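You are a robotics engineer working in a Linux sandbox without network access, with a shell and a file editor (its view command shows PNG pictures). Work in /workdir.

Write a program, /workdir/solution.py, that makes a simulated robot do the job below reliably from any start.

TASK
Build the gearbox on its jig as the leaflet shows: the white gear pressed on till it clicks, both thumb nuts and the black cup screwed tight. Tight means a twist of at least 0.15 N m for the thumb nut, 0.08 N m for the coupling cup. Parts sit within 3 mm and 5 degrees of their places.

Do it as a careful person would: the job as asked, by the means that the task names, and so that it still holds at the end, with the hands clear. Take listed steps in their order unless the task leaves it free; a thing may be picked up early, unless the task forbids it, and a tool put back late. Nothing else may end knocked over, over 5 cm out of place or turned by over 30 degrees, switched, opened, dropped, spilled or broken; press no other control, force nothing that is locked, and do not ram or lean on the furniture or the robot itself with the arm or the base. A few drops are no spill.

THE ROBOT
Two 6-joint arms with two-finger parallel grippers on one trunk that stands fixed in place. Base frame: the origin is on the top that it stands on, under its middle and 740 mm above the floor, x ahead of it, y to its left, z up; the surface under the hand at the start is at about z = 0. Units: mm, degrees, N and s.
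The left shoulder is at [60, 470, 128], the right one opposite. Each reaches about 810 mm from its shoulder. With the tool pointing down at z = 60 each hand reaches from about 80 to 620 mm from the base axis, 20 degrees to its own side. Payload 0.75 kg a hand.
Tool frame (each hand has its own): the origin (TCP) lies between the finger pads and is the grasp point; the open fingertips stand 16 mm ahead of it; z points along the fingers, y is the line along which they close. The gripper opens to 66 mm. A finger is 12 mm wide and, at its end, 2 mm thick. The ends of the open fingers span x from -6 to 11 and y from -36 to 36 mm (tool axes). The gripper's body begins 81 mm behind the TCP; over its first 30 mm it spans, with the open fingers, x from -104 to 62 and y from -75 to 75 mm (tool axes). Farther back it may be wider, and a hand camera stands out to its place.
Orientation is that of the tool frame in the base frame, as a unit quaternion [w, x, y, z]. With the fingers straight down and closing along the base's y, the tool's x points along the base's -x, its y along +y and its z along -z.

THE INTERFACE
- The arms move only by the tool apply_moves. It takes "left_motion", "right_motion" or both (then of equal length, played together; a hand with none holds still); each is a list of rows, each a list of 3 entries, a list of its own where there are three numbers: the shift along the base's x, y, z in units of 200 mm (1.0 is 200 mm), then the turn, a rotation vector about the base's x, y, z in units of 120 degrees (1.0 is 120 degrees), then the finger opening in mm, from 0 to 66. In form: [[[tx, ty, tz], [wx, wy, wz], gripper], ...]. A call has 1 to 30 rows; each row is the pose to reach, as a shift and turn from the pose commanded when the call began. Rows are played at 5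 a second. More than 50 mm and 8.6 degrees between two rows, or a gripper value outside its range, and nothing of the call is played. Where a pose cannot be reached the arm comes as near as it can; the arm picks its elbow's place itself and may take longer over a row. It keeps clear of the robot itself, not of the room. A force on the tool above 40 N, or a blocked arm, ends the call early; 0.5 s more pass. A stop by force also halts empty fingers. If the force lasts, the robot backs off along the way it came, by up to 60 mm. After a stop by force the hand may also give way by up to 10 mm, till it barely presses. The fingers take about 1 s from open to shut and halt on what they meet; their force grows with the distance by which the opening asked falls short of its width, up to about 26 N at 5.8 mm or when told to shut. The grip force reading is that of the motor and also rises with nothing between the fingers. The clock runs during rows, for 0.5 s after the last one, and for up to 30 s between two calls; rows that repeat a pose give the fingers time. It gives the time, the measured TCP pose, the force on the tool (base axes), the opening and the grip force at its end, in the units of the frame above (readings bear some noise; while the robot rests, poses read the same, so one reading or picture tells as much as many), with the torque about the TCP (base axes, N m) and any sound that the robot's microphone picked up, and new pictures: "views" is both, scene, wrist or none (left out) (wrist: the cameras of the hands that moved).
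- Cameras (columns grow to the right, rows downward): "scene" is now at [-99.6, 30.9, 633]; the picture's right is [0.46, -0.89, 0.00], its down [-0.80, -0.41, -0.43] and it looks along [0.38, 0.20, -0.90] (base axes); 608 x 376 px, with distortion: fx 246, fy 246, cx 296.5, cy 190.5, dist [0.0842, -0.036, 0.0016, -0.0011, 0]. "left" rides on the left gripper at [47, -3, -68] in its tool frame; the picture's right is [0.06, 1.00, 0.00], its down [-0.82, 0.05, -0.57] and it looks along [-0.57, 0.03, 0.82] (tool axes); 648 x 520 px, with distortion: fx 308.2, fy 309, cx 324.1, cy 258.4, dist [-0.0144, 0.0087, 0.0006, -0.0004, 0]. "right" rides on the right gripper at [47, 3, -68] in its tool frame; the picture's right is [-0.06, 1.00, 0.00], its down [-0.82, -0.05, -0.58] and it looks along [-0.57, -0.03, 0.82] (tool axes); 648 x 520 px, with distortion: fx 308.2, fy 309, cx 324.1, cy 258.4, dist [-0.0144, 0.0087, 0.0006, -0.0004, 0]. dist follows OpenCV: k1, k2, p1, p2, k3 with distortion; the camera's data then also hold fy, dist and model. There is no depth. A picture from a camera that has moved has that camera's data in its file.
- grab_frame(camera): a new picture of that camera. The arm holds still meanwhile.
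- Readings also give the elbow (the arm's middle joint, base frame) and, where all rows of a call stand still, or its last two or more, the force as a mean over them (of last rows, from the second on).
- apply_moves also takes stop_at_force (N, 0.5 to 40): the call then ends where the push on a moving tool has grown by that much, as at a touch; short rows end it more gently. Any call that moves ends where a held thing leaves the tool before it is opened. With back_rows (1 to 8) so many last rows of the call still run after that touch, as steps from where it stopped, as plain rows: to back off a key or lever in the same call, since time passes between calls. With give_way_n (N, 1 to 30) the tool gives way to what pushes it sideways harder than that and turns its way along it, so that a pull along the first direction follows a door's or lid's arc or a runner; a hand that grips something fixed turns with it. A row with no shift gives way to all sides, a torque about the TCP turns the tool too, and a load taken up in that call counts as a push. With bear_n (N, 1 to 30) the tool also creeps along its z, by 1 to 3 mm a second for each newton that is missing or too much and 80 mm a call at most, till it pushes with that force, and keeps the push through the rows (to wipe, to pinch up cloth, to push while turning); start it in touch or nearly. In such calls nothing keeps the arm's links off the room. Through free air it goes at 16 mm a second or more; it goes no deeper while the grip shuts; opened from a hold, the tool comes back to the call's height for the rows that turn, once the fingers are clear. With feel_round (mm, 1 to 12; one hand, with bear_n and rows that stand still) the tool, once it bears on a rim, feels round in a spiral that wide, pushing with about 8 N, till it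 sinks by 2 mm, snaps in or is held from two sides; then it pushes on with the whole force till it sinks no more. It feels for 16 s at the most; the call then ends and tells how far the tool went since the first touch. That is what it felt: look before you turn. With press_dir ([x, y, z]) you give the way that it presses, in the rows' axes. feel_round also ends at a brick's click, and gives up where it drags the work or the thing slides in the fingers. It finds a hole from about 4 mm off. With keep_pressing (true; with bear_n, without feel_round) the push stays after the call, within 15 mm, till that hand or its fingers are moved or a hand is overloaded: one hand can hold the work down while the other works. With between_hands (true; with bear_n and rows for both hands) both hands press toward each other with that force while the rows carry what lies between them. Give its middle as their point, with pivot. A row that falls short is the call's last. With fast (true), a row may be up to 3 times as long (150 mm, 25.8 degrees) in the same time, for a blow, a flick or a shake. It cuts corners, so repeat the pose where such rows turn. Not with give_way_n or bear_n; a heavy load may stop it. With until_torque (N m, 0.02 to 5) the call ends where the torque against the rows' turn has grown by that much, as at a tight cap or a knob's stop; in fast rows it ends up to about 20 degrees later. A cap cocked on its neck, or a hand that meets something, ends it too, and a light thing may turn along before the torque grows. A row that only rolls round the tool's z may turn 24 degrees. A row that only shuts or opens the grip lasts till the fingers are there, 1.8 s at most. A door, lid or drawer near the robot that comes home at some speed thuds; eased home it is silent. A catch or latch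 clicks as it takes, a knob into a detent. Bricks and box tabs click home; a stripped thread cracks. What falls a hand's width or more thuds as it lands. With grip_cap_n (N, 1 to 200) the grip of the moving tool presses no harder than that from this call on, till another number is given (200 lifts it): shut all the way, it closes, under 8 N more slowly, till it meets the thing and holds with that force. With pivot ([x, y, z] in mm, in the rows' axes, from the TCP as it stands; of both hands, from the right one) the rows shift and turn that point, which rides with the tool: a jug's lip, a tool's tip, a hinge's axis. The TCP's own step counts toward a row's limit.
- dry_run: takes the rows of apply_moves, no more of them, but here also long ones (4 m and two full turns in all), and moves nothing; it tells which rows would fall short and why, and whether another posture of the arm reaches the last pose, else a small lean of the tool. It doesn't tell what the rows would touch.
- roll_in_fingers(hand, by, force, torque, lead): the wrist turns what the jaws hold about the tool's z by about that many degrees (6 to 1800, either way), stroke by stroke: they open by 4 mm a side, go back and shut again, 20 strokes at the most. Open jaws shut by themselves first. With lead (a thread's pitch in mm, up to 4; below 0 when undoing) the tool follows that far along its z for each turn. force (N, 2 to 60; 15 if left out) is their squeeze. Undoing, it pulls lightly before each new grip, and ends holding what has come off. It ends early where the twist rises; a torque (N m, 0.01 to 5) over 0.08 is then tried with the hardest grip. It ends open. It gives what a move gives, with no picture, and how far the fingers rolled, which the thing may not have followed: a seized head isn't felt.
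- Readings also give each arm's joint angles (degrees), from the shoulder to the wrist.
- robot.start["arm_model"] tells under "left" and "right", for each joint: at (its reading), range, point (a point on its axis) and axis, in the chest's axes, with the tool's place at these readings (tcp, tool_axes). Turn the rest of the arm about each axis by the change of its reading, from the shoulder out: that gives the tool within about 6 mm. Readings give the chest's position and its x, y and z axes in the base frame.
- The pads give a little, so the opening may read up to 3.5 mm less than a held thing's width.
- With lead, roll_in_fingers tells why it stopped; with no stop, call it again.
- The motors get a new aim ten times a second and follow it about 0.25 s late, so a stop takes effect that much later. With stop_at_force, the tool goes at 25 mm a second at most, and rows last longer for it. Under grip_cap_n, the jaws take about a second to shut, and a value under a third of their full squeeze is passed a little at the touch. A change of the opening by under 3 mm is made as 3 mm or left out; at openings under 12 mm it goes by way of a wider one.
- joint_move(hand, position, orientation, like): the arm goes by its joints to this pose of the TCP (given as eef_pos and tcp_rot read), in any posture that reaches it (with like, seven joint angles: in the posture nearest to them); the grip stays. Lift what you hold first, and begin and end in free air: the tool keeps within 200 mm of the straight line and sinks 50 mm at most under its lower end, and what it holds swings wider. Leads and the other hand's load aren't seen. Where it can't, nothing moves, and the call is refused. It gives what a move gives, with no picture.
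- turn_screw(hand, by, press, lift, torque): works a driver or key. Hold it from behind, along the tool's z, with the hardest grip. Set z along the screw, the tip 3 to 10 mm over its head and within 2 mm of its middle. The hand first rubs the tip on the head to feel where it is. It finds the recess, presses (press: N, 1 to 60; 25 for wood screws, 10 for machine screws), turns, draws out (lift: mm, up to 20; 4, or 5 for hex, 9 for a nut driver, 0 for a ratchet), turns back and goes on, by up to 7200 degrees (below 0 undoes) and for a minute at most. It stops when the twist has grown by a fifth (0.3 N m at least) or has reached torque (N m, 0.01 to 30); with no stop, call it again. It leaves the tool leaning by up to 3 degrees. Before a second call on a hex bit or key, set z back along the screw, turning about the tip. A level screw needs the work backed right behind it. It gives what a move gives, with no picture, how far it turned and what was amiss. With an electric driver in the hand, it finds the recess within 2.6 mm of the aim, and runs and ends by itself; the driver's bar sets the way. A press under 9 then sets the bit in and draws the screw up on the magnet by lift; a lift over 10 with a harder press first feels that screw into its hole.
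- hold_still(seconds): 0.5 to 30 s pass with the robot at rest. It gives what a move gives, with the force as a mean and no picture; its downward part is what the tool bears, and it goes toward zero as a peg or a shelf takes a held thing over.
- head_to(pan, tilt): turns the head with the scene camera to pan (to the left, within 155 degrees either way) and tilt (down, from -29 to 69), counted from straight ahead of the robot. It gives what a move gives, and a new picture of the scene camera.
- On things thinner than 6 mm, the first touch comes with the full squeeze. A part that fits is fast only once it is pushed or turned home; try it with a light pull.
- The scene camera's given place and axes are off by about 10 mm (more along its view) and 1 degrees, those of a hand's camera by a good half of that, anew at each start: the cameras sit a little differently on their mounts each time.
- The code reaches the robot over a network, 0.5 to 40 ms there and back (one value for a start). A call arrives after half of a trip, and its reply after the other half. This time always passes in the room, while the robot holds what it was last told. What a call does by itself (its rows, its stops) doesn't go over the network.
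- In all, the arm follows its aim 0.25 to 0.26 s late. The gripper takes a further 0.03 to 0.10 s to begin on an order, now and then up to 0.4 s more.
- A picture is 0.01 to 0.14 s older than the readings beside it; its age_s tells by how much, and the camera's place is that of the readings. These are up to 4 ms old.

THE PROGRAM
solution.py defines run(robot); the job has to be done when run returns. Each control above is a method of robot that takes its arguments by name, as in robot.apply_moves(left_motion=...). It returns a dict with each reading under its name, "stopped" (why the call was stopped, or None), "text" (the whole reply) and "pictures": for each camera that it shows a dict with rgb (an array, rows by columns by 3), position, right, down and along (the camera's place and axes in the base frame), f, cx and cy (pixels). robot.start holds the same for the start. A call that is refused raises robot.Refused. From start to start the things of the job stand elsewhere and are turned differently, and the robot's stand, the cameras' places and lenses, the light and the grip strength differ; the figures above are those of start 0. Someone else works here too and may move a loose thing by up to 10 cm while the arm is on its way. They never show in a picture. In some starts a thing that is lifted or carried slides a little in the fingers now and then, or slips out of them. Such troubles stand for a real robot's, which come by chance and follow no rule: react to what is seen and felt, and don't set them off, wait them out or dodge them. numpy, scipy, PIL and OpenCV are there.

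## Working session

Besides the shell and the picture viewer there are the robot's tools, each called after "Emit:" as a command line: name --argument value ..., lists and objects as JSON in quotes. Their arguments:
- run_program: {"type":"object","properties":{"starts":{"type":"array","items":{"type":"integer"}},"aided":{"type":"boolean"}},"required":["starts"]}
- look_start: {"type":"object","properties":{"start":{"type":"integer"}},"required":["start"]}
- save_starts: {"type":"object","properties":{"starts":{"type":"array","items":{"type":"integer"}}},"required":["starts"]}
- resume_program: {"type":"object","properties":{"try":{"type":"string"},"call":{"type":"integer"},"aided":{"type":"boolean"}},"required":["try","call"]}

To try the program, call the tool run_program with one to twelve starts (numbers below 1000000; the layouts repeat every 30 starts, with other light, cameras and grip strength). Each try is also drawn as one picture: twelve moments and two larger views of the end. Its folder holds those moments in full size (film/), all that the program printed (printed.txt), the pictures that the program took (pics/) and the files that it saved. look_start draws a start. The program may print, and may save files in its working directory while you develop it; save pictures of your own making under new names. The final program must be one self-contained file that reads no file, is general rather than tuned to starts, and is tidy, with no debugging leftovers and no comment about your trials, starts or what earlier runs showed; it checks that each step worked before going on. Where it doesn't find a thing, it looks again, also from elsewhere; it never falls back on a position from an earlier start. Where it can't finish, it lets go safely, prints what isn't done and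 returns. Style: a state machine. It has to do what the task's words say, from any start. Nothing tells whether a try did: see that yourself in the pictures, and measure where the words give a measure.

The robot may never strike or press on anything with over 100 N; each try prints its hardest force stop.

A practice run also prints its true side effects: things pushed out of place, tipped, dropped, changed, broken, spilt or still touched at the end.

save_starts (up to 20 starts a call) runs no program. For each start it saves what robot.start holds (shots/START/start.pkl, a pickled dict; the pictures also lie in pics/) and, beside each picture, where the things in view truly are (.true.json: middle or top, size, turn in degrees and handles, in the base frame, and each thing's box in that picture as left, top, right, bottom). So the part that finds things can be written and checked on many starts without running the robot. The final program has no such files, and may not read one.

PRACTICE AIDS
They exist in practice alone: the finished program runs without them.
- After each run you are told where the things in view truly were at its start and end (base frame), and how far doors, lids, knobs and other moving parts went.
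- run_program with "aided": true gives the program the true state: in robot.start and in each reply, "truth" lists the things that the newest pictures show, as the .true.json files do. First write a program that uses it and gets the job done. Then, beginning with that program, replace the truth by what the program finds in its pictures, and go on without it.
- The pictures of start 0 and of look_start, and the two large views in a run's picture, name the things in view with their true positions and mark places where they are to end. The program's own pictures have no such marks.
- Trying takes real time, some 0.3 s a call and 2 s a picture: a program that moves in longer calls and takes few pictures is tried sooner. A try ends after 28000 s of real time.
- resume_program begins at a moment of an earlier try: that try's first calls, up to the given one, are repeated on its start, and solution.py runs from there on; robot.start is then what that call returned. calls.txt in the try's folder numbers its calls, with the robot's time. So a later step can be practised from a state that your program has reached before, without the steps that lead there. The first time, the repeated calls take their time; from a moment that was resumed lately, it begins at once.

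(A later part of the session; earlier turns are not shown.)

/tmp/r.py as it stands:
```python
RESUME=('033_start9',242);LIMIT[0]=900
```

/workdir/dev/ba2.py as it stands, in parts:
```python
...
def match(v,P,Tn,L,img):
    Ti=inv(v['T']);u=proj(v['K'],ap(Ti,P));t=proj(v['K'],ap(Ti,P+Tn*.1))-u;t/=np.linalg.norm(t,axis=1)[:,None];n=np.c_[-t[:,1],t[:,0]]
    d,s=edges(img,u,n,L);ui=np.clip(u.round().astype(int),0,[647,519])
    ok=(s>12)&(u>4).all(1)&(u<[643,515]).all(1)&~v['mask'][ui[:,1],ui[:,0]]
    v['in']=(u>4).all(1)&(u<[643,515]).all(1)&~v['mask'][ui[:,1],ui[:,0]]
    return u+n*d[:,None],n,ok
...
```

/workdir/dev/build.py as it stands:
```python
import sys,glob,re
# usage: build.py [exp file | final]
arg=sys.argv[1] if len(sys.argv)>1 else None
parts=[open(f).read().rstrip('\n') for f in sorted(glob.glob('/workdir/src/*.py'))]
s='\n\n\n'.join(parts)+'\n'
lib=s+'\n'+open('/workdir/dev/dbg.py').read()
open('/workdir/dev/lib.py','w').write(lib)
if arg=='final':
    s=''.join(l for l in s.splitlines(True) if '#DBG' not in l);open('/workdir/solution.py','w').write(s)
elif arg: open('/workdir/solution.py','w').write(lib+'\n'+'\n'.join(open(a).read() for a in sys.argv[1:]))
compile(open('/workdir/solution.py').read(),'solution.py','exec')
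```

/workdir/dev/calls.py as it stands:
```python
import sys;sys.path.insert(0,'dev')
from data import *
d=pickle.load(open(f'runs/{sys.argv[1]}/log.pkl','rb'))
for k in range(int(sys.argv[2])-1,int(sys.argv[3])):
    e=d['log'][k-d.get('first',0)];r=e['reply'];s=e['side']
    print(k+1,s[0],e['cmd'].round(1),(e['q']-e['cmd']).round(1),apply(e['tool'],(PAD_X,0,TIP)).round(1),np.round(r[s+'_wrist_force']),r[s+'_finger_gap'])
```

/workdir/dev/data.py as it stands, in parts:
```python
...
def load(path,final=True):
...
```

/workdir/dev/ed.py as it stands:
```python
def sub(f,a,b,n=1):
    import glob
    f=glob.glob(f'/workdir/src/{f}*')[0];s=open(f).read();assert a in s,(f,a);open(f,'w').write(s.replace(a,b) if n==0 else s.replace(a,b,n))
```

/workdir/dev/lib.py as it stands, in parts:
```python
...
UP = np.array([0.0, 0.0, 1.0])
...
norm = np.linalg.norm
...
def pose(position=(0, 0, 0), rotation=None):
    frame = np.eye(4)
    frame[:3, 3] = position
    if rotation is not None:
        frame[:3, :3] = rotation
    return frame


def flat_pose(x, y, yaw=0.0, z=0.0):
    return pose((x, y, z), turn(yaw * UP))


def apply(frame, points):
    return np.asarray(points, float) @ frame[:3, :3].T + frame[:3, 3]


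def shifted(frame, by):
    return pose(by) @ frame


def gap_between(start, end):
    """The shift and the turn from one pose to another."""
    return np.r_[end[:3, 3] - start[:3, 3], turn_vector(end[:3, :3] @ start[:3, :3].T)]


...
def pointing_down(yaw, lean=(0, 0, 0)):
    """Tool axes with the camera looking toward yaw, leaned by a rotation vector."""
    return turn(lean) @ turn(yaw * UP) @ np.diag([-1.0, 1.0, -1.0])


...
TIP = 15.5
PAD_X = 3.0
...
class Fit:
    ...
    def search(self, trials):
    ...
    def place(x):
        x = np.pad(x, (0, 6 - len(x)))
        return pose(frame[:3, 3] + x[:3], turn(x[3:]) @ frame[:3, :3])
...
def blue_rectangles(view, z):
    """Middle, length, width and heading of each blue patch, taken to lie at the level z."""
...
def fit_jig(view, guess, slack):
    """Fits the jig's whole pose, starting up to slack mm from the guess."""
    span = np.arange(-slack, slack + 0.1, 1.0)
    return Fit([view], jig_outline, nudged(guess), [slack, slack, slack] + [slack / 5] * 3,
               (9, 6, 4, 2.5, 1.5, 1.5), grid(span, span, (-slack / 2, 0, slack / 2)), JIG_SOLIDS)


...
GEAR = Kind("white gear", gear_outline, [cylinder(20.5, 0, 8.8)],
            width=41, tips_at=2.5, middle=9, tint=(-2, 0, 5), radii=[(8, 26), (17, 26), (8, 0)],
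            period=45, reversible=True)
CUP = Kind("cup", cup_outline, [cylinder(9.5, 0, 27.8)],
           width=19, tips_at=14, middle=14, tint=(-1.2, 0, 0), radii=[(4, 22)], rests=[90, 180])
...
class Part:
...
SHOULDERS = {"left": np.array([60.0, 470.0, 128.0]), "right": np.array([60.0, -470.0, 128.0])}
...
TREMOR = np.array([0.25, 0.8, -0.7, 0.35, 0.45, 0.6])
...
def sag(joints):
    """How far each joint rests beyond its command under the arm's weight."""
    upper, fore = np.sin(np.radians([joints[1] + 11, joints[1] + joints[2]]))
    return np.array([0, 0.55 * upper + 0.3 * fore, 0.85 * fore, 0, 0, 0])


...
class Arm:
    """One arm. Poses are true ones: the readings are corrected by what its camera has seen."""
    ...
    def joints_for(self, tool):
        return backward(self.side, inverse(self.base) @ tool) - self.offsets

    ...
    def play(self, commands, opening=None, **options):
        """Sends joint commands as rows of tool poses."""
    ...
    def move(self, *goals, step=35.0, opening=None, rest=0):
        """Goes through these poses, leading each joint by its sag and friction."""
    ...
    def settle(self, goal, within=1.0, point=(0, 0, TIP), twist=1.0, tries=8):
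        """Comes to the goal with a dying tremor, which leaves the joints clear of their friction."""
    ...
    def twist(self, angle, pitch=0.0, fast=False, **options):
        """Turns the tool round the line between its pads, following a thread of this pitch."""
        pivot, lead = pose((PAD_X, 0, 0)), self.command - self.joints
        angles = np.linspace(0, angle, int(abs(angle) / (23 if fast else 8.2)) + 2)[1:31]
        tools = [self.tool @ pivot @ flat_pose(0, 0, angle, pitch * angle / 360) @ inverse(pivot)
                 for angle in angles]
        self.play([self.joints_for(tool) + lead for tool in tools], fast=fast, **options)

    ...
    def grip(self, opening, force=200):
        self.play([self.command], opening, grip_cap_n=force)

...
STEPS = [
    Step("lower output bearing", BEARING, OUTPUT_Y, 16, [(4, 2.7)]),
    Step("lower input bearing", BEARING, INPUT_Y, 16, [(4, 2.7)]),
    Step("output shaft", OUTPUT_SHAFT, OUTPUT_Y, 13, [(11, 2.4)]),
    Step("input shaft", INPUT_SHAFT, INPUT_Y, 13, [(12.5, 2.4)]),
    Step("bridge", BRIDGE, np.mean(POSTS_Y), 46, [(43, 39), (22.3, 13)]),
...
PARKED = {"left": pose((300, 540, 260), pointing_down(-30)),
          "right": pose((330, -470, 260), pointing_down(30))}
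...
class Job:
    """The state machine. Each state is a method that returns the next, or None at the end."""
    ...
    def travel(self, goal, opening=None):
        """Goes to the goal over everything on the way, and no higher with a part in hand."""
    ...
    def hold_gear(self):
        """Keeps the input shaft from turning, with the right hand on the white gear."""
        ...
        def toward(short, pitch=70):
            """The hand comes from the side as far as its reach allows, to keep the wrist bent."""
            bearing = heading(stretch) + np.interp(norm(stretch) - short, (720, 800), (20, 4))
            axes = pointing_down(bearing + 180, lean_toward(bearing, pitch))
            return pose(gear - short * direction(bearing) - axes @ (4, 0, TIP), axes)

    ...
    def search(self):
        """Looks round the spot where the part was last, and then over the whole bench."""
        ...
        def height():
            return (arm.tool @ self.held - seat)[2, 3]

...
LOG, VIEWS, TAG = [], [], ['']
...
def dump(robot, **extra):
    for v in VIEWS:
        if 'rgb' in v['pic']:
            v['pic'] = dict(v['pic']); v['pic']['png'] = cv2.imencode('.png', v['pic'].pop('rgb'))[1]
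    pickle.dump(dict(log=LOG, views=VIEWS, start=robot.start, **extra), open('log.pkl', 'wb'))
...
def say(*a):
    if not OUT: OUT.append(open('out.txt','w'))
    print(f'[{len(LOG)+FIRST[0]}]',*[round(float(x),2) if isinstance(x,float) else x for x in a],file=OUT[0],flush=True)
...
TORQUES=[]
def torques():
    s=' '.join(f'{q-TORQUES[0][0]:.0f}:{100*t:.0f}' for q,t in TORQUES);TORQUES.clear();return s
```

```bash
cd /workdir && export OMP_NUM_THREADS=1; grep -E " (reach|hold) " runs/036_start44/out.txt | cut -c1-130; for s in 54 32; do grep -B4 -A1 "SETBACK the fingers don" runs/036_start$s/out.txt | sed -E 's/np.float64//g;s/array//g' | tr -s ' ' | cut -c1-200; done; python - <<'E'
import sys;sys.path.insert(0,'dev')
from data import *
d=load('036_start30')
for v in [v for v in d['V'] if v.arm.side=='right'][:6]:
    print(v.call,[(m.round(),round(l),round(w),[(round(f.support,2),round(f.share,2)) for q in(90,-90) for f in [fit_jig(v,flat_pose(*m,a+q),12)]]) for m,l,w,a in blue_rectangles(v,8) if l>150])
E
```

```text
[737]  reach [ 1.52  1.72 19.08]
[739]  hold 3 [ 2.17 -1.13 -7.87] [ 68.41  69.5   28.53  27.22  10.02 152.72] 44.5
[758]  reach [ 0.43  0.91 11.45]
[760]  hold 3 [-1.09  1.29  1.5 ] [ 68.67  69.38  27.17  25.72  11.15 155.72] 40.0
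[720] down [ 76.41 468.11 -97.19 75. -1.93 0.52 0. ] [170. -15. 30.81] 0.4
[725] ## pick black cup 1475.5
[727] plan left [-77. 505. -99. -75. 10. 3. -0.] 35 cup [169. -19. 14.] 0 0.88 | err [-64.5 101.7 -20.1] tilt 0 [20.0, 48.0] 
[730] close [(([ 1. , 0.9, -0.4, 0.1, -0.2, -0. ]), (0.88), 43), (([ 1. , 0.9, -0.2, -0. , -0.2, -0. ]), (0.67), 24)] cup [170. -18. 14.] 0 1.0 | err [ 0.1 0.3 -0.5] tilt 0 [0.0, 28.0] 
[741] SETBACK the fingers don't get down beside the part
[741] ## recover black cup 1514.2
[112] ## advance lower input bearing 269.7
[112] ## pick output shaft 269.7
[112] plan left [-52. 562. -82. -24. 1. 3. -0.] 25 output shaft [396. 32. 26.] 33 0.8 | err [ 0.1 0.1 -0. ] tilt 33 [-18.0, 70.0] 
[114] close [(([-0.6, 0.6, -0. , -0.2, -0.4, -0.3]), (0.78), 66)] output shaft [395. 33. 26.] 33 1.0 | err [-0.6 0.7 0. ] tilt 33 [-18.0, 70.0] 
[124] SETBACK the fingers don't get down beside the part
[124] ## recover output shaft 294.5
--
[206] down [ 74.98 424.5 -107.63 75. 0. -0. 0. ] [170. -60. 20.37] 0.29
[211] ## pick bridge 514.3
[213] plan left [ -79. 547. -110. -105. 5. -1. 0.] 54 bridge [170. -62. 4.] 0 0.9 | err [-118.3 134.3 -21.1] tilt 0 [19.0, 31.0] 
[216] close [(([0.7, 1.3, 1.3, 0.1, 0.1, 0.1]), (0.83), 81), (([-0.2, -2.1, 1.7, -0.4, 0.5, 0. ]), (0.71), 59)] bridge [170. -61. 5.] 0 1.0 | err [-0. 0.1 -0.8] tilt 0 [0.0, 12.0] 
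[226] SETBACK the fingers don't get down beside the part
[226] ## recover bridge 550.8
36 []
38 [(array([328., 130.]), 151, 64, [(np.float64(0.69), np.float64(0.94)), (np.float64(0.84), np.float64(0.92))])]
40 []
42 [(array([336., 162.]), 157, 68, [(np.float64(0.67), np.float64(0.96)), (np.float64(0.86), np.float64(0.96))])]
44 []
46 []
```

```bash
cd /workdir && export OMP_NUM_THREADS=1; cat dev/calls.py | tail -5; python dev/calls.py 036_start54 733 741 | cut -c1-170; python dev/calls.py 036_start32 117 124| cut -c1-170;  python dev/calls.py 036_start32 219 226| cut -c1-170; python dev/calls.py 036_start44 732 739 | cut -c1-170
```

```text
from data import *
d=pickle.load(open(f'runs/{sys.argv[1]}/log.pkl','rb'))
for k in range(int(sys.argv[2])-1,int(sys.argv[3])):
    e=d['log'][k-d.get('first',0)];r=e['reply'];s=e['side']
    print(k+1,s[0],e['cmd'].round(1),(e['q']-e['cmd']).round(1),apply(e['tool'],(PAD_X,0,TIP)).round(1),np.round(r[s+'_wrist_force']),r[s+'_finger_gap'])
733 l [-77.1  43.   57.2   0.1  86.6  -1.4] [-0.1  1.   0.9 -0.1  0.2 -0.2] [169.4 -18.9  31.6] [ 1. -6. -2.] 35.0
734 l [-77.1  43.   57.2   0.1  86.6  -1.4] [-0.1  0.8  1.5  0.1 -0.5  0. ] [170.4 -18.6  29.7] [  6. -24.  -2.] 35.0
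735 l [-77.   43.7  60.5  -0.1  83.2  -1.4] [-0.1  0.1 -0.  -0.2  0.6 -0. ] [168.8 -18.7  20.5] [ 2. -8.  2.] 35.0
736 l [-77.1  43.3  60.6   0.1  83.   -1.4] [-0.1  0.5  0.3 -0.   0.5  0. ] [168.8 -17.8  18.3] [-1.  4. -0.] 35.0
737 l [-77.1  43.3  60.6   0.1  83.   -1.4] [ 0.2  0.6  1.  -0.1 -0.5  0. ] [171.3 -17.4  13.8] [ 3. -9. -2.] 35.0
738 l [-77.1  43.3  60.6   0.1  83.   -1.4] [ 0.   0.6  0.6  0.1  0.3 -0.1] [170.3 -16.7  15.9] [ 1. -2. -1.] 35.0
739 l [-77.1  43.3  60.6   0.1  83.   -1.4] [-0.2  0.6  1.6  0.1 -0.5 -0.3] [168.4 -15.2  11.4] [  3. -12.  -1.] 35.0
740 l [-77.1  43.3  60.6   0.1  83.   -1.4] [-0.1  0.5  0.8  0.1  0.3 -0. ] [169.1 -16.   15.6] [-2. 11. -2.] 35.0
741 l [-77.1  43.3  60.6   0.1  83.   -1.4] [ 0.1  0.5  0.5  0.1  0.1 -0.1] [171.1 -18.2  16.9] [ 1. -6.  2.] 35.0
117 l [-51.4  50.4  37.3  -0.5  94.  -27.9] [-0.   0.7  1.  -0.2  0.  -0.2] [402.2  29.2  57.4] [ 18. -22.   2.] 25.2
118 l [-51.5  50.3  42.5  -0.3  89.1 -27.6] [-0.   0.6  0.5 -0.2 -0.1 -0.1] [402.8  28.6  34.6] [ 14. -17.   2.] 25.2
119 l [-51.5  50.3  42.6  -0.5  88.8 -27.8] [ 0.   0.8  1.  -0.1 -0.   0.1] [401.7  30.2  29.5] [ 8. -9. -3.] 25.2
120 l [-51.5  50.3  42.6  -0.5  88.8 -27.8] [-0.   0.8  0.2  0.   0.3  0.2] [403.2  28.4  34. ] [ 14. -18.   2.] 25.2
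121 l [-51.5  50.3  42.6  -0.5  88.8 -27.8] [-0.1  0.8  1.2 -0.2  0.1 -0.1] [399.7  29.9  29.4] [ 3. -5. -3.] 25.2
122 l [-51.5  50.3  42.6  -0.5  88.8 -27.8] [ 0.1  0.8  0.4 -0.1  0.3 -0.1] [403.4  29.7  33.3] [ 14. -18.   3.] 25.2
123 l [-51.5  50.3  42.6  -0.5  88.8 -27.8] [-0.1  0.4  1.7  0.1 -0.3 -0.2] [400.3  30.9  30.1] [-2.  3. -5.] 25.2
124 l [-51.5  50.3  42.6  -0.5  88.8 -27.8] [-0.   0.4  0.9 -0.  -0.  -0.1] [402.1  29.3  34.3] [ 0.  1. -2.] 25.2
219 l [-79.3  48.4  48.5   3.   86.8  24.9] [ 0.1  1.   0.7 -0.1  0.3  0.1] [169.9 -60.8  18.3] [-1.  4. -4.] 54.0
220 l [-79.3  49.   50.8   3.2  84.3  24.6] [ 0.   0.4 -0.3 -0.2  0.7  0.1] [170.5 -63.2  11.7] [ 2. -6.  4.] 54.0
221 l [-79.3  48.8  50.8   3.   84.   24.8] [ 0.   0.6  0.4  0.1  0.2 -0.3] [171.2 -62.3   8. ] [ 1. -3.  1.] 54.0
222 l [-79.3  48.8  50.8   3.   84.   24.8] [ 0.1  1.   0.9 -0.2 -0.3  0.1] [170.4 -60.8   1.4] [  4. -23.   4.] 54.0
223 l [-79.3  48.8  50.8   3.   84.   24.8] [ 0.1  0.8  1.3 -0.1 -0.3  0.1] [170.5 -59.5   1.5] [  5. -25.   1.] 54.0
224 l [-79.3  48.8  50.8   3.   84.   24.8] [-0.1  0.7  1.   0.   0.3 -0.1] [169.6 -58.9   3.6] [ 2. -8. -1.] 54.0
225 l [-79.3  48.8  50.8   3.   84.   24.8] [-0.1  0.7  1.2 -0.  -0.2  0.1] [169.3 -60.2   2.8] [-1.  6. -2.] 54.0
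226 l [-79.3  48.8  50.8   3.   84.   24.8] [ 0.1  0.8  0.3 -0.   0.2  0.3] [171.8 -62.3   6.7] [ 1. -2.  1.] 54.0
732 r [ 65.5  55.   49.1  74.5  13.  103.6] [ 0.   0.3  1.7  3.9  0.1 -4.2] [330.7 248.7  98.1] [-3. -8.  7.] 66.1
733 r [ 65.5  55.   49.1  74.5  13.  103.6] [ 0.   0.3  1.7  4.1  0.1 -4.2] [330.8 248.9  98.3] [-5. -8.  7.] 66.1
734 r [ 66.9  59.7  43.1  64.3   9.6 115.3] [ 0.2  0.9  1.5  7.5 -0.5 -7.5] [330.8 263.9  76.8] [-2. -1.  1.] 66.1
735 r [ 66.9  59.7  43.1  64.3   9.6 115.3] [-0.1  1.   0.6 -2.2  0.3  2.1] [335.  262.2  75.8] [0. 0. 0.] 66.1
736 r [ 66.9  59.7  43.1  64.3   9.6 115.3] [ 0.   1.   0.8 -1.2  0.1  1.5] [333.7 262.3  74.4] [-3. -3.  3.] 66.1
737 r [ 68.7  69.1  25.5  22.7  12.8 159. ] [-0.2 -0.2 -0.5 -1.3  0.7  1.3] [340.2 286.   94.4] [-3. -4. 10.] 66.1
738 r [ 68.7  70.7  26.6  26.2  10.4 155.4] [-0.1 -1.1  1.9  1.7 -0.8 -1.7] [338.5 284.6  68.4] [-8. -5. 11.] 66.1
739 r [ 68.7  70.7  26.6  26.2  10.4 155.4] [-0.3 -1.2  2.   1.  -0.4 -2.7] [340.8 283.2  67.3] [-5. -5. 10.] 44.5
```

```bash
cd /workdir && export OMP_NUM_THREADS=1; cat > dev/t22.py <<'E'
import sys,re;sys.path.insert(0,'dev')
from data import *
R=[]
for run in sorted(glob.glob(f'runs/{sys.argv[1]}_*')):
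    L=pickle.load(open(run+'/log.pkl','rb'))['log'];c0=None
    for l in open(run+'/out.txt'):
        m=re.match(r'\[(\d+)\] +(close|grasp|SETBACK the fingers don)',l)
        if not m: continue
        c=int(m[1])
        if m[2]=='close': c0=c;continue
        e=L[c-1];n=1
        while np.allclose(L[c-1-n]['cmd'],e['cmd']): n+=1
        tip=lambda e:apply(e['tool'],(PAD_X,0,TIP));r=norm((tip(e)-SHOULDERS[e['side']])[:2])
        miss=np.array(re.search(r'grasp \[(.*)\]',l)[1].split(),float) if m[2]=='grasp' else np.ones(3)*3
        R.append((r,n,norm(miss),abs((tip(L[c])-tip(e))[2]),int(run.split('start')[1])))
R=np.array(R)
for a in range(150,600,50):
    s=R[(R[:,0]>a)&(R[:,0]<=a+50)]
    if len(s): print(a,len(s),'tries',np.bincount(s[:,1].astype(int),minlength=7)[1:],'miss',np.percentile(s[:,2],[50,90,100]).round(1),'dz in grip',np.percentile(s[:,3],[50,90,100]).round(1))
print({int(k):R[R[:,4]==k,1].mean().round(1).item() for k in np.unique(R[:,4])})
E
python dev/t22.py 036
```

```text
150 7 tries [2 3 2 0 0 0] miss [0.8 1.  1.2] dz in grip [0.  0.1 0.1]
200 9 tries [6 2 0 1 0 0] miss [0.4 0.7 0.8] dz in grip [0.1 0.1 0.2]
250 17 tries [5 5 2 1 3 1] miss [0.7 0.9 1.1] dz in grip [0.  0.1 0.3]
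300 19 tries [7 4 4 3 0 1] miss [0.8 1.  1.2] dz in grip [0.1 0.1 0.1]
350 18 tries [5 4 6 2 1 0] miss [0.7 1.  1.2] dz in grip [0.1 0.2 0.2]
400 17 tries [4 7 2 0 1 3] miss [0.8 1.  1.3] dz in grip [0.1 0.2 0.3]
450 25 tries [4 8 2 2 2 7] miss [0.8 1.5 2.3] dz in grip [0.1 0.3 2. ]
500 26 tries [ 2  2  5  2  3 12] miss [0.8 2.5 5.2] dz in grip [0.1 0.3 2.2]
550 21 tries [3 3 4 4 0 7] miss [0.9 3.2 5.2] dz in grip [0.2 1.7 2.4]
{30: 3.0, 32: 3.9, 37: 2.8, 40: 1.9, 41: 3.6, 42: 3.3, 43: 2.6, 44: 4.2, 51: 3.1, 54: 3.9, 55: 2.4, 57: 2.2}
```

```bash
cd /workdir && cat > dev/exp6.py <<'E'
def debug(robot):
    START[0]=robot.start;arm=Arm(robot,'left');R=[]
    goal=pose((170,-60,70),pointing_down(-105));arm.move(pose((170,-60,200),pointing_down(-105)),goal,rest=2)
    w=arm.joints_for(goal);c=w-sag(w)
    P={'now':(1,1,-.8,-.8,.6,.6,-.4,0),'slow':(.5,1,0.1,-.8,-.1,.6,.1,-.4,-.2,0),'slow2':(1,1,-.8,-.8,.6,.6,-.4,-.4,.2,0),'slower':(.5,1,.4,-.2,-.8,-.3,.15,.6,.3,-.1,-.4,-.2,0),'small':(.7,.7,-.55,-.55,.4,.4,-.25,0)}
    for name,p in P.items():
        for k in range(6):
            arm.play([c+TREMOR*s for s in p]);a=arm.joints-w;z=(arm.tool-goal)[:3,3]
            arm.play([c]);R.append((name,a,arm.joints-w,z,(arm.tool-goal)[:3,3]))
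    pickle.dump(R,open('R.pkl','wb'))
E
python dev/build.py dev/exp6.py; cat > dev/an6.py <<'E'
import pickle,glob,sys,numpy as np
np.set_printoptions(precision=1,suppress=True,linewidth=200)
for f in sorted(glob.glob(f'runs/{sys.argv[1]}_*/R.pkl')):
    R=pickle.load(open(f,'rb'));print(f[5:16])
    for n in dict.fromkeys(r[0] for r in R):
        S=[r for r in R if r[0]==n];z=np.array([r[3] for r in S]);z2=np.array([r[4] for r in S]);q=np.array([r[2] for r in S])
        print(f' {n:7}','z',z[:,2],'later',z2[:,2]-z[:,2],'sd xy',z2[:,:2].std(0),'sd q*10',10*q.std(0))
E
```

```text
(no output)
```

Emit:
run_program --starts '[32,54]' --aided true

```text
start 32: the program crashed; ended at 3 s after 1 calls; force stops 0; side effects: none; picture: runs/037_start32/film.png
truly, at the start (base frame, mm): sealed bearing middle [342.0, 295.0, 4.0], turned 127.0 degrees; sealed bearing middle [244.0, 134.0, 4.0], turned -89.0 degrees; sealed bearing middle [416.0, 200.0, 4.0], turned -146.0 degrees; sealed bearing middle [140.0, 335.0, 4.0], turned 132.0 degrees; input shaft middle [410.0, 345.0, 43.0], turned -90.0 degrees; geared output shaft middle [395.0, 35.0, 26.0], turned 112.0 degrees; bearing bridge middle [288.0, -193.0, 6.0], turned -31.0 degrees; gear spacer middle [418.0, 107.0, 4.0], turned 96.0 degrees; thumb nut middle [208.0, 73.0, 7.0], turned 100.0 degrees; thumb nut middle [488.0, 8.0, 7.0], turned 143.0 degrees; drive gear middle [347.0, -51.0, 5.0], turned 160.0 degrees; coupling cup middle [236.0, 177.0, 14.0], turned 173.0 degrees; gearbox leaflet middle [619.0, 120.0, 133.0], turned -90.0 degrees; left side pod middle [321.0, -325.0, 12.0], turned -90.0 degrees; red-ringed slick tyre middle [425.0, -330.0, 24.0], turned -90.0 degrees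; front aerofoil middle [239.0, -365.0, 8.0], turned -90.0 degrees
truly, at the end (base frame, mm): sealed bearing middle [342.0, 295.0, 4.0], turned 127.0 degrees; sealed bearing middle [244.0, 134.0, 4.0], turned -89.0 degrees; sealed bearing middle [416.0, 200.0, 4.0], turned -146.0 degrees; sealed bearing middle [140.0, 335.0, 4.0], turned 132.0 degrees; input shaft middle [410.0, 345.0, 43.0], turned -90.0 degrees; geared output shaft middle [395.0, 35.0, 26.0], turned 112.0 degrees; bearing bridge middle [288.0, -193.0, 6.0], turned -31.0 degrees; gear spacer middle [418.0, 107.0, 4.0], turned 96.0 degrees; thumb nut middle [208.0, 73.0, 7.0], turned 100.0 degrees; thumb nut middle [488.0, 8.0, 7.0], turned 143.0 degrees; drive gear middle [347.0, -51.0, 5.0], turned 160.0 degrees; coupling cup middle [236.0, 177.0, 14.0], turned 173.0 degrees; red-ringed slick tyre middle [425.0, -330.0, 24.0], turned -90.0 degrees; left side pod middle [321.0, -325.0, 12.0], turned -90.0 degrees; gearbox leaflet middle [619.0, 120.0, 133.0], turned -90.0 degrees; front aerofoil middle [239.0, -365.0, 8.0], turned -90.0 degrees
Traceback (most recent call last):
  File "solution.py", line 1831, in run
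    return debug(robot)  #DBG
  File "solution.py", line 1888, in debug
    goal=pose((170,-60,70),pointing_down(-105));arm.move(pose((170,-60,200),pointing_down(-105)),goal,rest=2)
                                                ~~~~~~~~^^^^^^^^^^^^^^^^^^^^^^^^^^^^^^^^^^^^^^^^^^^^^^^^^^^^^
  File "solution.py", line 999, in move
    self.play(commands[first:first + 22], opening)
    ~~~~~~~~~^^^^^^^^^^^^^^^^^^^^^^^^^^^^^^^^^^^^^
  File "solution.py", line 967, in play
    raise Setback(stopped)
<run_path>.Setback: stopped in row 14 (left hand): the arm was blocked; the commanded pose is now the measured one

start 54: the program ran to its end; ended at 102 s after 62 calls; force stops 0; side effects: none; picture: runs/037_start54/film.png
truly, at the start (base frame, mm): sealed bearing middle [239.0, 351.0, 4.0], turned 169.0 degrees; sealed bearing middle [218.0, 272.0, 4.0], turned 151.0 degrees; sealed bearing middle [337.0, 433.0, 4.0], turned 94.0 degrees; sealed bearing middle [117.0, 139.0, 4.0], turned 158.0 degrees; input shaft middle [360.0, 345.0, 43.0], turned -90.0 degrees; geared output shaft middle [167.0, 70.0, 29.0], turned 14.0 degrees; bearing bridge middle [374.0, -183.0, 6.0], turned 82.0 degrees; gear spacer middle [297.0, -79.0, 4.0], turned -49.0 degrees; thumb nut middle [380.0, 136.0, 7.0], turned 176.0 degrees; thumb nut middle [203.0, 197.0, 7.0], turned -143.0 degrees; drive gear middle [175.0, -205.0, 5.0], turned -135.0 degrees; coupling cup middle [243.0, -119.0, 14.0], turned 126.0 degrees; yellow-ringed slick tyre middle [375.0, -406.0, 24.0], turned -90.0 degrees; red-ringed slick tyre middle [375.0, -330.0, 24.0], turned -90.0 degrees; car leaflet middle [576.0, -570.0, 133.0], turned -90.0 degrees; engine cowl middle [285.0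, -410.0, 18.0], turned -90.0 degrees
truly, at the end (base frame, mm): sealed bearing middle [218.0, 272.0, 4.0], turned 151.0 degrees; sealed bearing middle [337.0, 433.0, 4.0], turned 94.0 degrees; sealed bearing middle [117.0, 139.0, 4.0], turned 158.0 degrees; input shaft middle [360.0, 345.0, 43.0], turned -90.0 degrees; geared output shaft middle [167.0, 70.0, 29.0], turned 14.0 degrees; bearing bridge middle [374.0, -183.0, 6.0], turned 82.0 degrees; thumb nut middle [380.0, 136.0, 7.0], turned 176.0 degrees; thumb nut middle [203.0, 197.0, 7.0], turned -143.0 degrees; drive gear middle [175.0, -205.0, 5.0], turned -135.0 degrees; yellow-ringed slick tyre middle [375.0, -406.0, 24.0], turned -90.0 degrees; red-ringed slick tyre middle [375.0, -330.0, 24.0], turned -90.0 degrees; car leaflet middle [576.0, -570.0, 133.0], turned -90.0 degrees; engine cowl middle [285.0, -410.0, 18.0], turned -90.0 degrees; left side pod middle [271.0, -325.0, 12.0], turned -90.0 degrees; front aerofoil middle [189.0, -365.0, 8.0], turned -90.0 degrees; gearbox leaflet middle [541.0, 160.0, 133.0], turned -91.0 degrees
```

```bash
cd /workdir && python dev/an6.py 037
```

```text
037_start54
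 now     z [-4.1 -4.6 -5.9 -3.5 -7.2 -6.6] later [ 0.   0.   0.1  0.1 -0.   0.1] sd xy [0.8 0.8] sd q*10 [0.7 0.2 2.3 1.4 1.4 1.3]
 slow    z [-3.9 -4.  -3.7 -3.9 -4.6 -1.9] later [ 0.   0.1 -0.8  0.   0.1  0.1] sd xy [0.3 0.2] sd q*10 [0.1 0.2 1.7 0.9 2.1 0.9]
 slow2   z [-6.1 -4.8 -5.4 -4.7 -6.2 -7. ] later [-0.   0.1  0.  -0.   0.1  0.1] sd xy [0.6 0.6] sd q*10 [0.6 0.7 2.3 1.5 1.1 0.7]
 slower  z [-6.1 -4.1 -6.5 -5.2 -3.5 -2.9] later [0.1 0.1 0.1 0.2 0.1 0.1] sd xy [0.6 0.6] sd q*10 [0.6 0.4 2.2 1.7 1.6 1.4]
 small   z [-3.1 -1.4 -1.  -1.8 -2.9 -2.9] later [ 0.1 -0.  -0.1 -0.1  0.1  0. ] sd xy [0.5 0.6] sd q*10 [0.6 0.4 1.2 0.7 1.9 0.9]
```

```bash
cd /workdir && cat > dev/exp6.py <<'E'
def debug(robot):
    global TREMOR
    START[0]=robot.start;Arm(robot,'right').move(PARKED['right']);arm=Arm(robot,'left');R=[];T0=TREMOR.copy()
    for place,yaw in(((170,-60,90),-105),((330,120,120),-90)):
        goal=pose(place,pointing_down(yaw));arm.move(shifted(goal,100*UP))
        for k in range(7):
            for name,s in {'1':(1,1,1,1,1,1),'.7':(.7,)*6,'.5 arm':(1,.6,.5,1,1,1),'.5 elbow':(1,1,.5,.7,.7,1)}.items():
                TREMOR=T0*s;arm.move(shifted(goal,20*UP));arm.move(shifted(goal,3*UP),step=8);n=len(LOG)
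                ok=arm.settle(goal,0.9,tries=6);R.append((place[0],name,len(LOG)-n+(not ok)))
    pickle.dump(R,open('R.pkl','wb'))
E
python dev/build.py dev/exp6.py; cat > dev/an6.py <<'E'
import pickle,glob,sys,numpy as np
for f in sorted(glob.glob(f'runs/{sys.argv[1]}_*/R.pkl')):
    R=pickle.load(open(f,'rb'));print(f[5:16],*[f'{n}:'+''.join(str(r[2]) for r in R if r[:2]==n) for n in dict.fromkeys(r[:2] for r in R)])
E
```

```text
(no output)
```

Emit:
run_program --starts '[32,54,44]' --aided true

```text
start 32: the program ran to its end; ended at 588 s after 323 calls; force stops 0; side effects: none; picture: runs/038_start32/film.png
truly, at the start (base frame, mm): sealed bearing middle [342.0, 295.0, 4.0], turned 127.0 degrees; sealed bearing middle [244.0, 134.0, 4.0], turned -89.0 degrees; sealed bearing middle [416.0, 200.0, 4.0], turned -146.0 degrees; sealed bearing middle [140.0, 335.0, 4.0], turned 132.0 degrees; input shaft middle [410.0, 345.0, 43.0], turned -90.0 degrees; geared output shaft middle [395.0, 35.0, 26.0], turned 112.0 degrees; bearing bridge middle [288.0, -193.0, 6.0], turned -31.0 degrees; gear spacer middle [418.0, 107.0, 4.0], turned 96.0 degrees; thumb nut middle [208.0, 73.0, 7.0], turned 100.0 degrees; thumb nut middle [488.0, 8.0, 7.0], turned 143.0 degrees; drive gear middle [347.0, -51.0, 5.0], turned 160.0 degrees; coupling cup middle [236.0, 177.0, 14.0], turned 173.0 degrees; gearbox leaflet middle [619.0, 120.0, 133.0], turned -90.0 degrees; left side pod middle [321.0, -325.0, 12.0], turned -90.0 degrees; red-ringed slick tyre middle [425.0, -330.0, 24.0], turned -90.0 degrees; front aerofoil middle [239.0, -365.0, 8.0], turned -90.0 degrees
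truly, at the end (base frame, mm): sealed bearing middle [342.0, 295.0, 4.0], turned 127.0 degrees; sealed bearing middle [244.0, 134.0, 4.0], turned -89.0 degrees; sealed bearing middle [416.0, 200.0, 4.0], turned -146.0 degrees; sealed bearing middle [140.0, 335.0, 4.0], turned 132.0 degrees; input shaft middle [410.0, 345.0, 43.0], turned -90.0 degrees; geared output shaft middle [395.0, 35.0, 26.0], turned 112.0 degrees; bearing bridge middle [288.0, -193.0, 6.0], turned -31.0 degrees; gear spacer middle [418.0, 107.0, 4.0], turned 96.0 degrees; thumb nut middle [208.0, 73.0, 7.0], turned 100.0 degrees; thumb nut middle [488.0, 8.0, 7.0], turned 143.0 degrees; drive gear middle [347.0, -51.0, 5.0], turned 160.0 degrees; coupling cup middle [236.0, 177.0, 14.0], turned 173.0 degrees; engine cowl middle [335.0, -410.0, 18.0], turned -90.0 degrees; yellow-ringed slick tyre middle [425.0, -406.0, 24.0], turned -90.0 degrees; gearbox leaflet middle [619.0, 120.0, 133.0], turned -90.0 degrees; left side pod middle [321.0, -325.0, 12.0], turned -90.0 degrees

start 54: the program ran to its end; ended at 672 s after 361 calls; force stops 0; side effects: none; picture: runs/038_start54/film.png
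truly, at the start (base frame, mm): sealed bearing middle [239.0, 351.0, 4.0], turned 169.0 degrees; sealed bearing middle [218.0, 272.0, 4.0], turned 151.0 degrees; sealed bearing middle [337.0, 433.0, 4.0], turned 94.0 degrees; sealed bearing middle [117.0, 139.0, 4.0], turned 158.0 degrees; input shaft middle [360.0, 345.0, 43.0], turned -90.0 degrees; geared output shaft middle [167.0, 70.0, 29.0], turned 14.0 degrees; bearing bridge middle [374.0, -183.0, 6.0], turned 82.0 degrees; gear spacer middle [297.0, -79.0, 4.0], turned -49.0 degrees; thumb nut middle [380.0, 136.0, 7.0], turned 176.0 degrees; thumb nut middle [203.0, 197.0, 7.0], turned -143.0 degrees; drive gear middle [175.0, -205.0, 5.0], turned -135.0 degrees; coupling cup middle [243.0, -119.0, 14.0], turned 126.0 degrees; yellow-ringed slick tyre middle [375.0, -406.0, 24.0], turned -90.0 degrees; red-ringed slick tyre middle [375.0, -330.0, 24.0], turned -90.0 degrees; car leaflet middle [576.0, -570.0, 133.0], turned -90.0 degrees; engine cowl middle [285.0, -410.0, 18.0], turned -90.0 degrees
truly, at the end (base frame, mm): sealed bearing middle [239.0, 351.0, 4.0], turned 169.0 degrees; sealed bearing middle [218.0, 272.0, 4.0], turned 151.0 degrees; sealed bearing middle [337.0, 433.0, 4.0], turned 94.0 degrees; sealed bearing middle [117.0, 139.0, 4.0], turned 158.0 degrees; input shaft middle [360.0, 345.0, 43.0], turned -90.0 degrees; geared output shaft middle [167.0, 70.0, 29.0], turned 14.0 degrees; bearing bridge middle [374.0, -183.0, 6.0], turned 82.0 degrees; gear spacer middle [297.0, -79.0, 4.0], turned -49.0 degrees; thumb nut middle [380.0, 136.0, 7.0], turned 176.0 degrees; thumb nut middle [203.0, 197.0, 7.0], turned -143.0 degrees; drive gear middle [175.0, -205.0, 5.0], turned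 -135.0 degrees; coupling cup middle [243.0, -119.0, 14.0], turned 126.0 degrees; gearbox leaflet middle [541.0, 160.0, 133.0], turned -91.0 degrees; yellow-ringed slick tyre middle [375.0, -406.0, 24.0], turned -90.0 degrees; engine cowl middle [285.0, -410.0, 18.0], turned -90.0 degrees; red-ringed slick tyre middle [375.0, -330.0, 24.0], turned -90.0 degrees

start 44: the program ran to its end; ended at 701 s after 372 calls; force stops 0; side effects: none; picture: runs/038_start44/film.png
truly, at the start (base frame, mm): sealed bearing middle [461.0, 210.0, 4.0], turned -131.0 degrees; sealed bearing middle [474.0, 285.0, 4.0], turned -90.0 degrees; sealed bearing middle [327.0, 578.0, 4.0], turned -62.0 degrees; sealed bearing middle [448.0, 361.0, 4.0], turned -34.0 degrees; input shaft middle [410.0, 495.0, 43.0], turned -90.0 degrees; geared output shaft middle [244.0, 468.0, 29.0], turned -138.0 degrees; bearing bridge middle [326.0, 121.0, 6.0], turned 11.0 degrees; gear spacer middle [176.0, 215.0, 4.0], turned 129.0 degrees; thumb nut middle [299.0, -74.0, 7.0], turned 93.0 degrees; thumb nut middle [364.0, 2.0, 7.0], turned 161.0 degrees; drive gear middle [327.0, 424.0, 5.0], turned 137.0 degrees; coupling cup middle [314.0, 49.0, 14.0], turned -44.0 degrees; car leaflet middle [626.0, -420.0, 133.0], turned -90.0 degrees; yellow-ringed slick tyre middle [425.0, -256.0, 24.0], turned -90.0 degrees; engine cowl middle [335.0, -260.0, 18.0], turned -90.0 degrees; red-ringed slick tyre middle [425.0, -180.0, 24.0], turned -90.0 degrees
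truly, at the end (base frame, mm): sealed bearing middle [461.0, 210.0, 4.0], turned -131.0 degrees; sealed bearing middle [474.0, 285.0, 4.0], turned -90.0 degrees; sealed bearing middle [327.0, 578.0, 4.0], turned -62.0 degrees; sealed bearing middle [448.0, 361.0, 4.0], turned -34.0 degrees; input shaft middle [410.0, 495.0, 43.0], turned -90.0 degrees; geared output shaft middle [244.0, 468.0, 29.0], turned -138.0 degrees; bearing bridge middle [326.0, 121.0, 6.0], turned 11.0 degrees; gear spacer middle [176.0, 215.0, 4.0], turned 129.0 degrees; thumb nut middle [299.0, -74.0, 7.0], turned 93.0 degrees; thumb nut middle [364.0, 2.0, 7.0], turned 161.0 degrees; drive gear middle [327.0, 424.0, 5.0], turned 137.0 degrees; coupling cup middle [314.0, 49.0, 14.0], turned -44.0 degrees; left side pod middle [321.0, -175.0, 12.0], turned -90.0 degrees; gearbox leaflet middle [619.0, 270.0, 133.0], turned -90.0 degrees; red-ringed slick tyre middle [425.0, -180.0, 24.0], turned -90.0 degrees; engine cowl middle [335.0, -260.0, 18.0], turned -90.0 degrees
```

```bash
cd /workdir && python dev/an6.py 038
```

```text
038_start32 (170, '1'):7111211 (170, '.7'):2665772 (170, '.5 arm'):1371647 (170, '.5 elbow'):7773711 (330, '1'):6615133 (330, '.7'):1732276 (330, '.5 arm'):2671333 (330, '.5 elbow'):7277174
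038_start44 (170, '1'):3471774 (170, '.7'):7545777 (170, '.5 arm'):5367772 (170, '.5 elbow'):7757233 (330, '1'):4773437 (330, '.7'):7737122 (330, '.5 arm'):7377273 (330, '.5 elbow'):7673725
038_start54 (170, '1'):2677763 (170, '.7'):7131576 (170, '.5 arm'):7517745 (170, '.5 elbow'):3777777 (330, '1'):1367173 (330, '.7'):2455427 (330, '.5 arm'):2333363 (330, '.5 elbow'):4765473
```

```bash
cd /workdir && export OMP_NUM_THREADS=1; grep -hE "^\[73[0-9]\]" runs/036_start44/out.txt | cut -c1-200;  python dev/calls.py 036_start44 757 760 | cut -c1-170;  grep -E " (reach|hold) " runs/036*/out.txt | sed -E 's/runs.036_start//;s/.out.txt:\[[0-9]+\]//;s/(\.[0-9])[0-9]+/\1/g' | tr -s ' ' | paste - - | cut -c1-130
```

```text
[733]  jig [ 0.08  0.21  1.25  0.38  0.03 -0.03] 0.83 0.42
[737]  reach [ 1.52  1.72 19.08]
[739]  hold 3 [ 2.17 -1.13 -7.87] [ 68.41  69.5   28.53  27.22  10.02 152.72] 44.5
[739] SETBACK the right hand has missed the gear
[739] ## recover black cup 1408.7
757 r [ 66.9  59.7  43.1  64.3   9.6 115.4] [ 0.1  0.9  0.4 -3.1  0.1  3.1] [334.3 263.1  77.9] [-6. -6.  7.] 66.1
758 r [ 68.8  69.1  25.4  22.6  12.8 159.2] [-0.2 -0.2  0.7  0.2  0.  -0.3] [338.9 285.3  86.5] [-20. -21.  12.] 66.1
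759 r [ 68.8  70.1  26.5  24.8  11.1 156.9] [-0.1 -0.8  0.4  0.  -0.1 -0. ] [338.2 286.1  80.5] [-14. -11.  14.] 66.1
760 r [ 68.8  70.1  26.5  24.8  11.1 156.9] [-0.1 -0.7  0.7  0.9  0.  -1.1] [337.3 285.7  76.6] [-8. -9. 12.] 40.0
30 reach [ 0.8 -0.6 3.7]	30 hold 0 [-0.3 1.3 2.6] [65.4 57.4 51.1 82.0 16.3 90.8] 40.2
32 reach [-0.7 -0.3 -1.1]	32 hold 0 [ 0.0 -0.2 0.3] [ 58.4 40.5 84.8 111.5 27.5 54.5] 40.3
37 reach [0.6 0.3 1.1 ]	37 hold 0 [ 0.0 -0.1 -2.6] [63.8 56.4 53.2 86.8 15.9 90.3 ] 40.7
40 reach [-1.7 0.3 7.9]	40 hold 0 [-0.2 1.5 0.2] [63.7 55.9 54.2 93.8 15.1 83.2] 40.8
41 reach [-0.8 -0.2 4.8]	41 hold 0 [0.5 2.1 5.5] [63.8 55.5 54.0 92.4 15.1 81.1] 40.1
42 reach [ 1.3 -0.3 5.1]	42 hold 0 [-0.2 1.3 1.1] [64.7 56.5 53.5 90.5 14.6 83.2 ] 40.7
43 reach [ 1.0 -0.2 0.7 ]	43 hold 0 [-0.6 0.5 -1.0] [ 57.7 40.8 84.5 112.1 29.7 52.3] 40.3
44 reach [ 1.5 1.7 19.0]	44 hold 3 [ 2.1 -1.1 -7.8] [ 68.4 69.5 28.5 27.2 10.0 152.7] 44.5
44 reach [ 0.4 0.9 11.4]	44 hold 3 [-1.0 1.2 1.5 ] [ 68.6 69.3 27.1 25.7 11.1 155.7] 40.0
51 reach [-0.8 -0.6 0.5]	51 hold 0 [-0.0 0.0 0. ] [60.6 48.3 69.2 98.6 24.3 71.7] 40.5
54 reach [ 1.0 0.1 -1.1]	54 hold 0 [-0.0 0.2 -0.4] [ 62.1 38.0 90.1 115.8 29.8 46.8] 40.2
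55 reach [0.3 0.1 2.6]	55 hold 0 [-0.7 -0.0 -2.5] [65.6 57.7 51.1 79.0 15.4 94.6] 40.3
57 reach [0.1 0.3 2.5]	57 hold 0 [-0.2 -0.7 -3.2] [64.5 56.6 53.2 88.7 16.3 89.7] 40.7
```

```bash
cd /workdir && export OMP_NUM_THREADS=1 && python - <<'E'
import sys,re;sys.path.insert(0,'dev')
from ed import sub
sub('40','''            self.command = centre + (0.5 if attempt else 0.8) * (self.joints - wanted)
            miss = apply(self.tool, point) - apply(goal, point)
            if max(norm(miss[:2]), abs(miss[2])) < within and abs(gap_between(goal, self.tool)[5]) < twist:
                return True
        return False
''','''            self.command = centre + max(0.8 - 0.3 * attempt, 0.4) * (self.joints - wanted)
            miss = (apply(self.tool, point) - apply(goal, point)) / within
            twisted = gap_between(goal, self.tool)[5] / twist
            if max(norm(miss[:2]), abs(miss[2]), abs(twisted)) < 1 + 0.2 * max(attempt - 3, 0):
                return
''')
sub('60','arm.settle(grasp, 0.9, tries=6)','arm.settle(grasp, 0.9)')
sub('40','twist=1.0, tries=8','twist=1.0, tries=10')
sub('60','self.held[:3, 3], twist, tries=5)','self.held[:3, 3], twist, tries=7)')
sub('60','1.4, twist=5, tries=4)','1.4, twist=5, tries=6)')
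sub('30','160 < length < 235 and 58 < width < 110','130 < length < 260 and 50 < width < 120')
sub('60','if height() > max(through + 1, entry - 6):','if height() > max(through + 1, entry - 6, 5.5):')
sub('60','''            arm.move(goal, step=4, rest=2)
            say(" reach", gap_between(goal, arm.tool)[:3])  #DBG
            arm.move(shifted(goal, (goal - arm.tool)[2, 3] * UP), rest=2)
''','''            aim = goal = toward(short)
            for _ in range(5):
                arm.move(aim, step=4, rest=2)
                high = (arm.tool - goal)[2, 3]
                say(" reach", gap_between(goal, arm.tool)[:3])  #DBG
                if abs(high - 0.5) < 2.5:
                    break
                aim = shifted(aim, -0.5 * high * UP)
''')
sub('60','''            goal = toward(short)
            aim''','''            aim''')
sub('60','GEAR.width - 3 - short < arm.gap < GEAR.width + 3','GEAR.width - 2.5 - short < arm.gap < GEAR.width + 2.5')
E
grep -n "## advance black" runs/036_start55/out.txt; cat > dev/exp7.py <<'E'
def undo(self):
    arm=self.left;self.fitted.append(Part(CUP,self.seat));self.part=None
    for step in (STEPS[5],STEPS[6],STEPS[11]):
        self.steps=[step];kind=step.kind
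        axes=pointing_down(-90);w=lambda h:pose(apply(self.seat,(h+kind.tips_at+.5)*UP)-axes@(PAD_X,0,TIP),axes)
        if kind is CUP: self.part=Part(CUP,self.seat);self.hold_gear()
        self.travel(w(kind.height+5),kind.width+12);arm.settle(w(kind.height),2,twist=5,tries=3);arm.settle(w(0),1.);arm.grip(0)
        for k in range(36): arm.twist(-1.5 if k<24 else -5);TORQUES.append((arm.joints[5],arm.torque))
        print(step.name,torques());arm.grip(kind.width+8);arm.move(shifted(arm.tool,60*UP),step=8)
Job.undo=undo
E
c=$(grep "## advance black" runs/036_start55/out.txt | sed -E 's/\[([0-9]+)\].*/\1/'); echo "RESUME=('036_start55',$c,'undo')" > /tmp/r.py; python dev/build.py /tmp/r.py dev/exp7.py; cat /tmp/r.py
```

```text
311:[776] ## advance black cup 1548.4
RESUME=('036_start55',776,'undo')
```

Emit:
resume_program --try "036_start55" --call 776 --aided true

```text
start 55: the program ran to its end; ended at 2029 s after 177 calls; force stops 1, the hardest at 50 N; side effects: none; picture: runs/039_start55/film.png
truly, at the start (base frame, mm): sealed bearing middle [249.0, 438.0, 4.0], turned 123.0 degrees; sealed bearing middle [356.0, 552.0, 4.0], turned 30.0 degrees; sealed bearing middle [227.0, 237.0, 4.0], turned -55.0 degrees; sealed bearing middle [477.0, 324.0, 4.0], turned 165.0 degrees; input shaft middle [410.0, 445.0, 43.0], turned -90.0 degrees; geared output shaft middle [196.0, 152.0, 29.0], turned 55.0 degrees; bearing bridge middle [465.0, -83.0, 6.0], turned -100.0 degrees; gear spacer middle [419.0, 267.0, 4.0], turned 174.0 degrees; thumb nut middle [262.0, -80.0, 7.0], turned 10.0 degrees; thumb nut middle [397.0, -69.0, 7.0], turned 142.0 degrees; drive gear middle [190.0, -40.0, 5.0], turned -50.0 degrees; coupling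 cup middle [407.0, -9.0, 14.0], turned -8.0 degrees; left side pod middle [321.0, -225.0, 12.0], turned -90.0 degrees; red-ringed slick tyre middle [425.0, -230.0, 24.0], turned -90.0 degrees; front aerofoil middle [239.0, -265.0, 8.0], turned -90.0 degrees; engine cowl middle [336.0, -310.0, 18.0], turned -90.0 degrees
truly, at the end (base frame, mm): sealed bearing middle [335.0, 205.0, 58.0], turned -30.0 degrees; geared output shaft middle [335.0, 205.0, 42.0], turned 55.0 degrees; bearing bridge middle [335.0, 221.0, 52.0], turned -90.0 degrees; thumb nut middle [335.0, 282.0, 61.0], turned 150.0 degrees; thumb nut middle [335.0, 160.0, 60.0], turned 133.0 degrees; drive gear middle [335.0, 242.0, 75.0], turned -101.0 degrees; coupling cup middle [335.0, 242.0, 94.0], turned -74.0 degrees; engine cowl middle [336.0, -310.0, 18.0], turned -90.0 degrees; yellow-ringed slick tyre middle [425.0, -306.0, 24.0], turned -90.0 degrees; shim tin middle [125.0, 677.0, 9.0], turned -82.0 degrees; front aerofoil middle [239.0, -265.0, 8.0], turned -90.0 degrees; spares box right back ear middle [241.0, 757.0, 2.0], turned to 0.0 degrees (shut 90.0, open 0.0); spares box right lid wing middle [332.0, 767.0, 2.0], turned to 0.0 degrees (shut 90.0, open 0.0); car leaflet middle [626.0, -470.0, 133.0], turned -90.0 degrees; left side pod middle [321.0, -225.0, 12.0], turned -90.0 degrees; red-ringed slick tyre middle [425.0, -230.0, 24.0], turned -90.0 degrees
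truly, parts that move: spares box right lid wing turns from 90 (shut) to 0 (open) degrees: 0 at the start, 0 to 0 on the way, 0 at the end; spares box right back ear turns from 90 (shut) to 0 (open) degrees: 0 at the start, 0 to 0 on the way, 0 at the end; spares box right side turns from 90 (shut) to 0 (open) degrees: 0 at the start, 0 to 0 on the way, 0 at the end
first thumb nut: stopped in row 1 (left hand): the force on the tool passed its limit at 50 N (the readings are from after the stop); the commanded pose is now the measured one
first thumb nut: the part isn't where it was
first thumb nut: not found
Not done: first thumb nut
```

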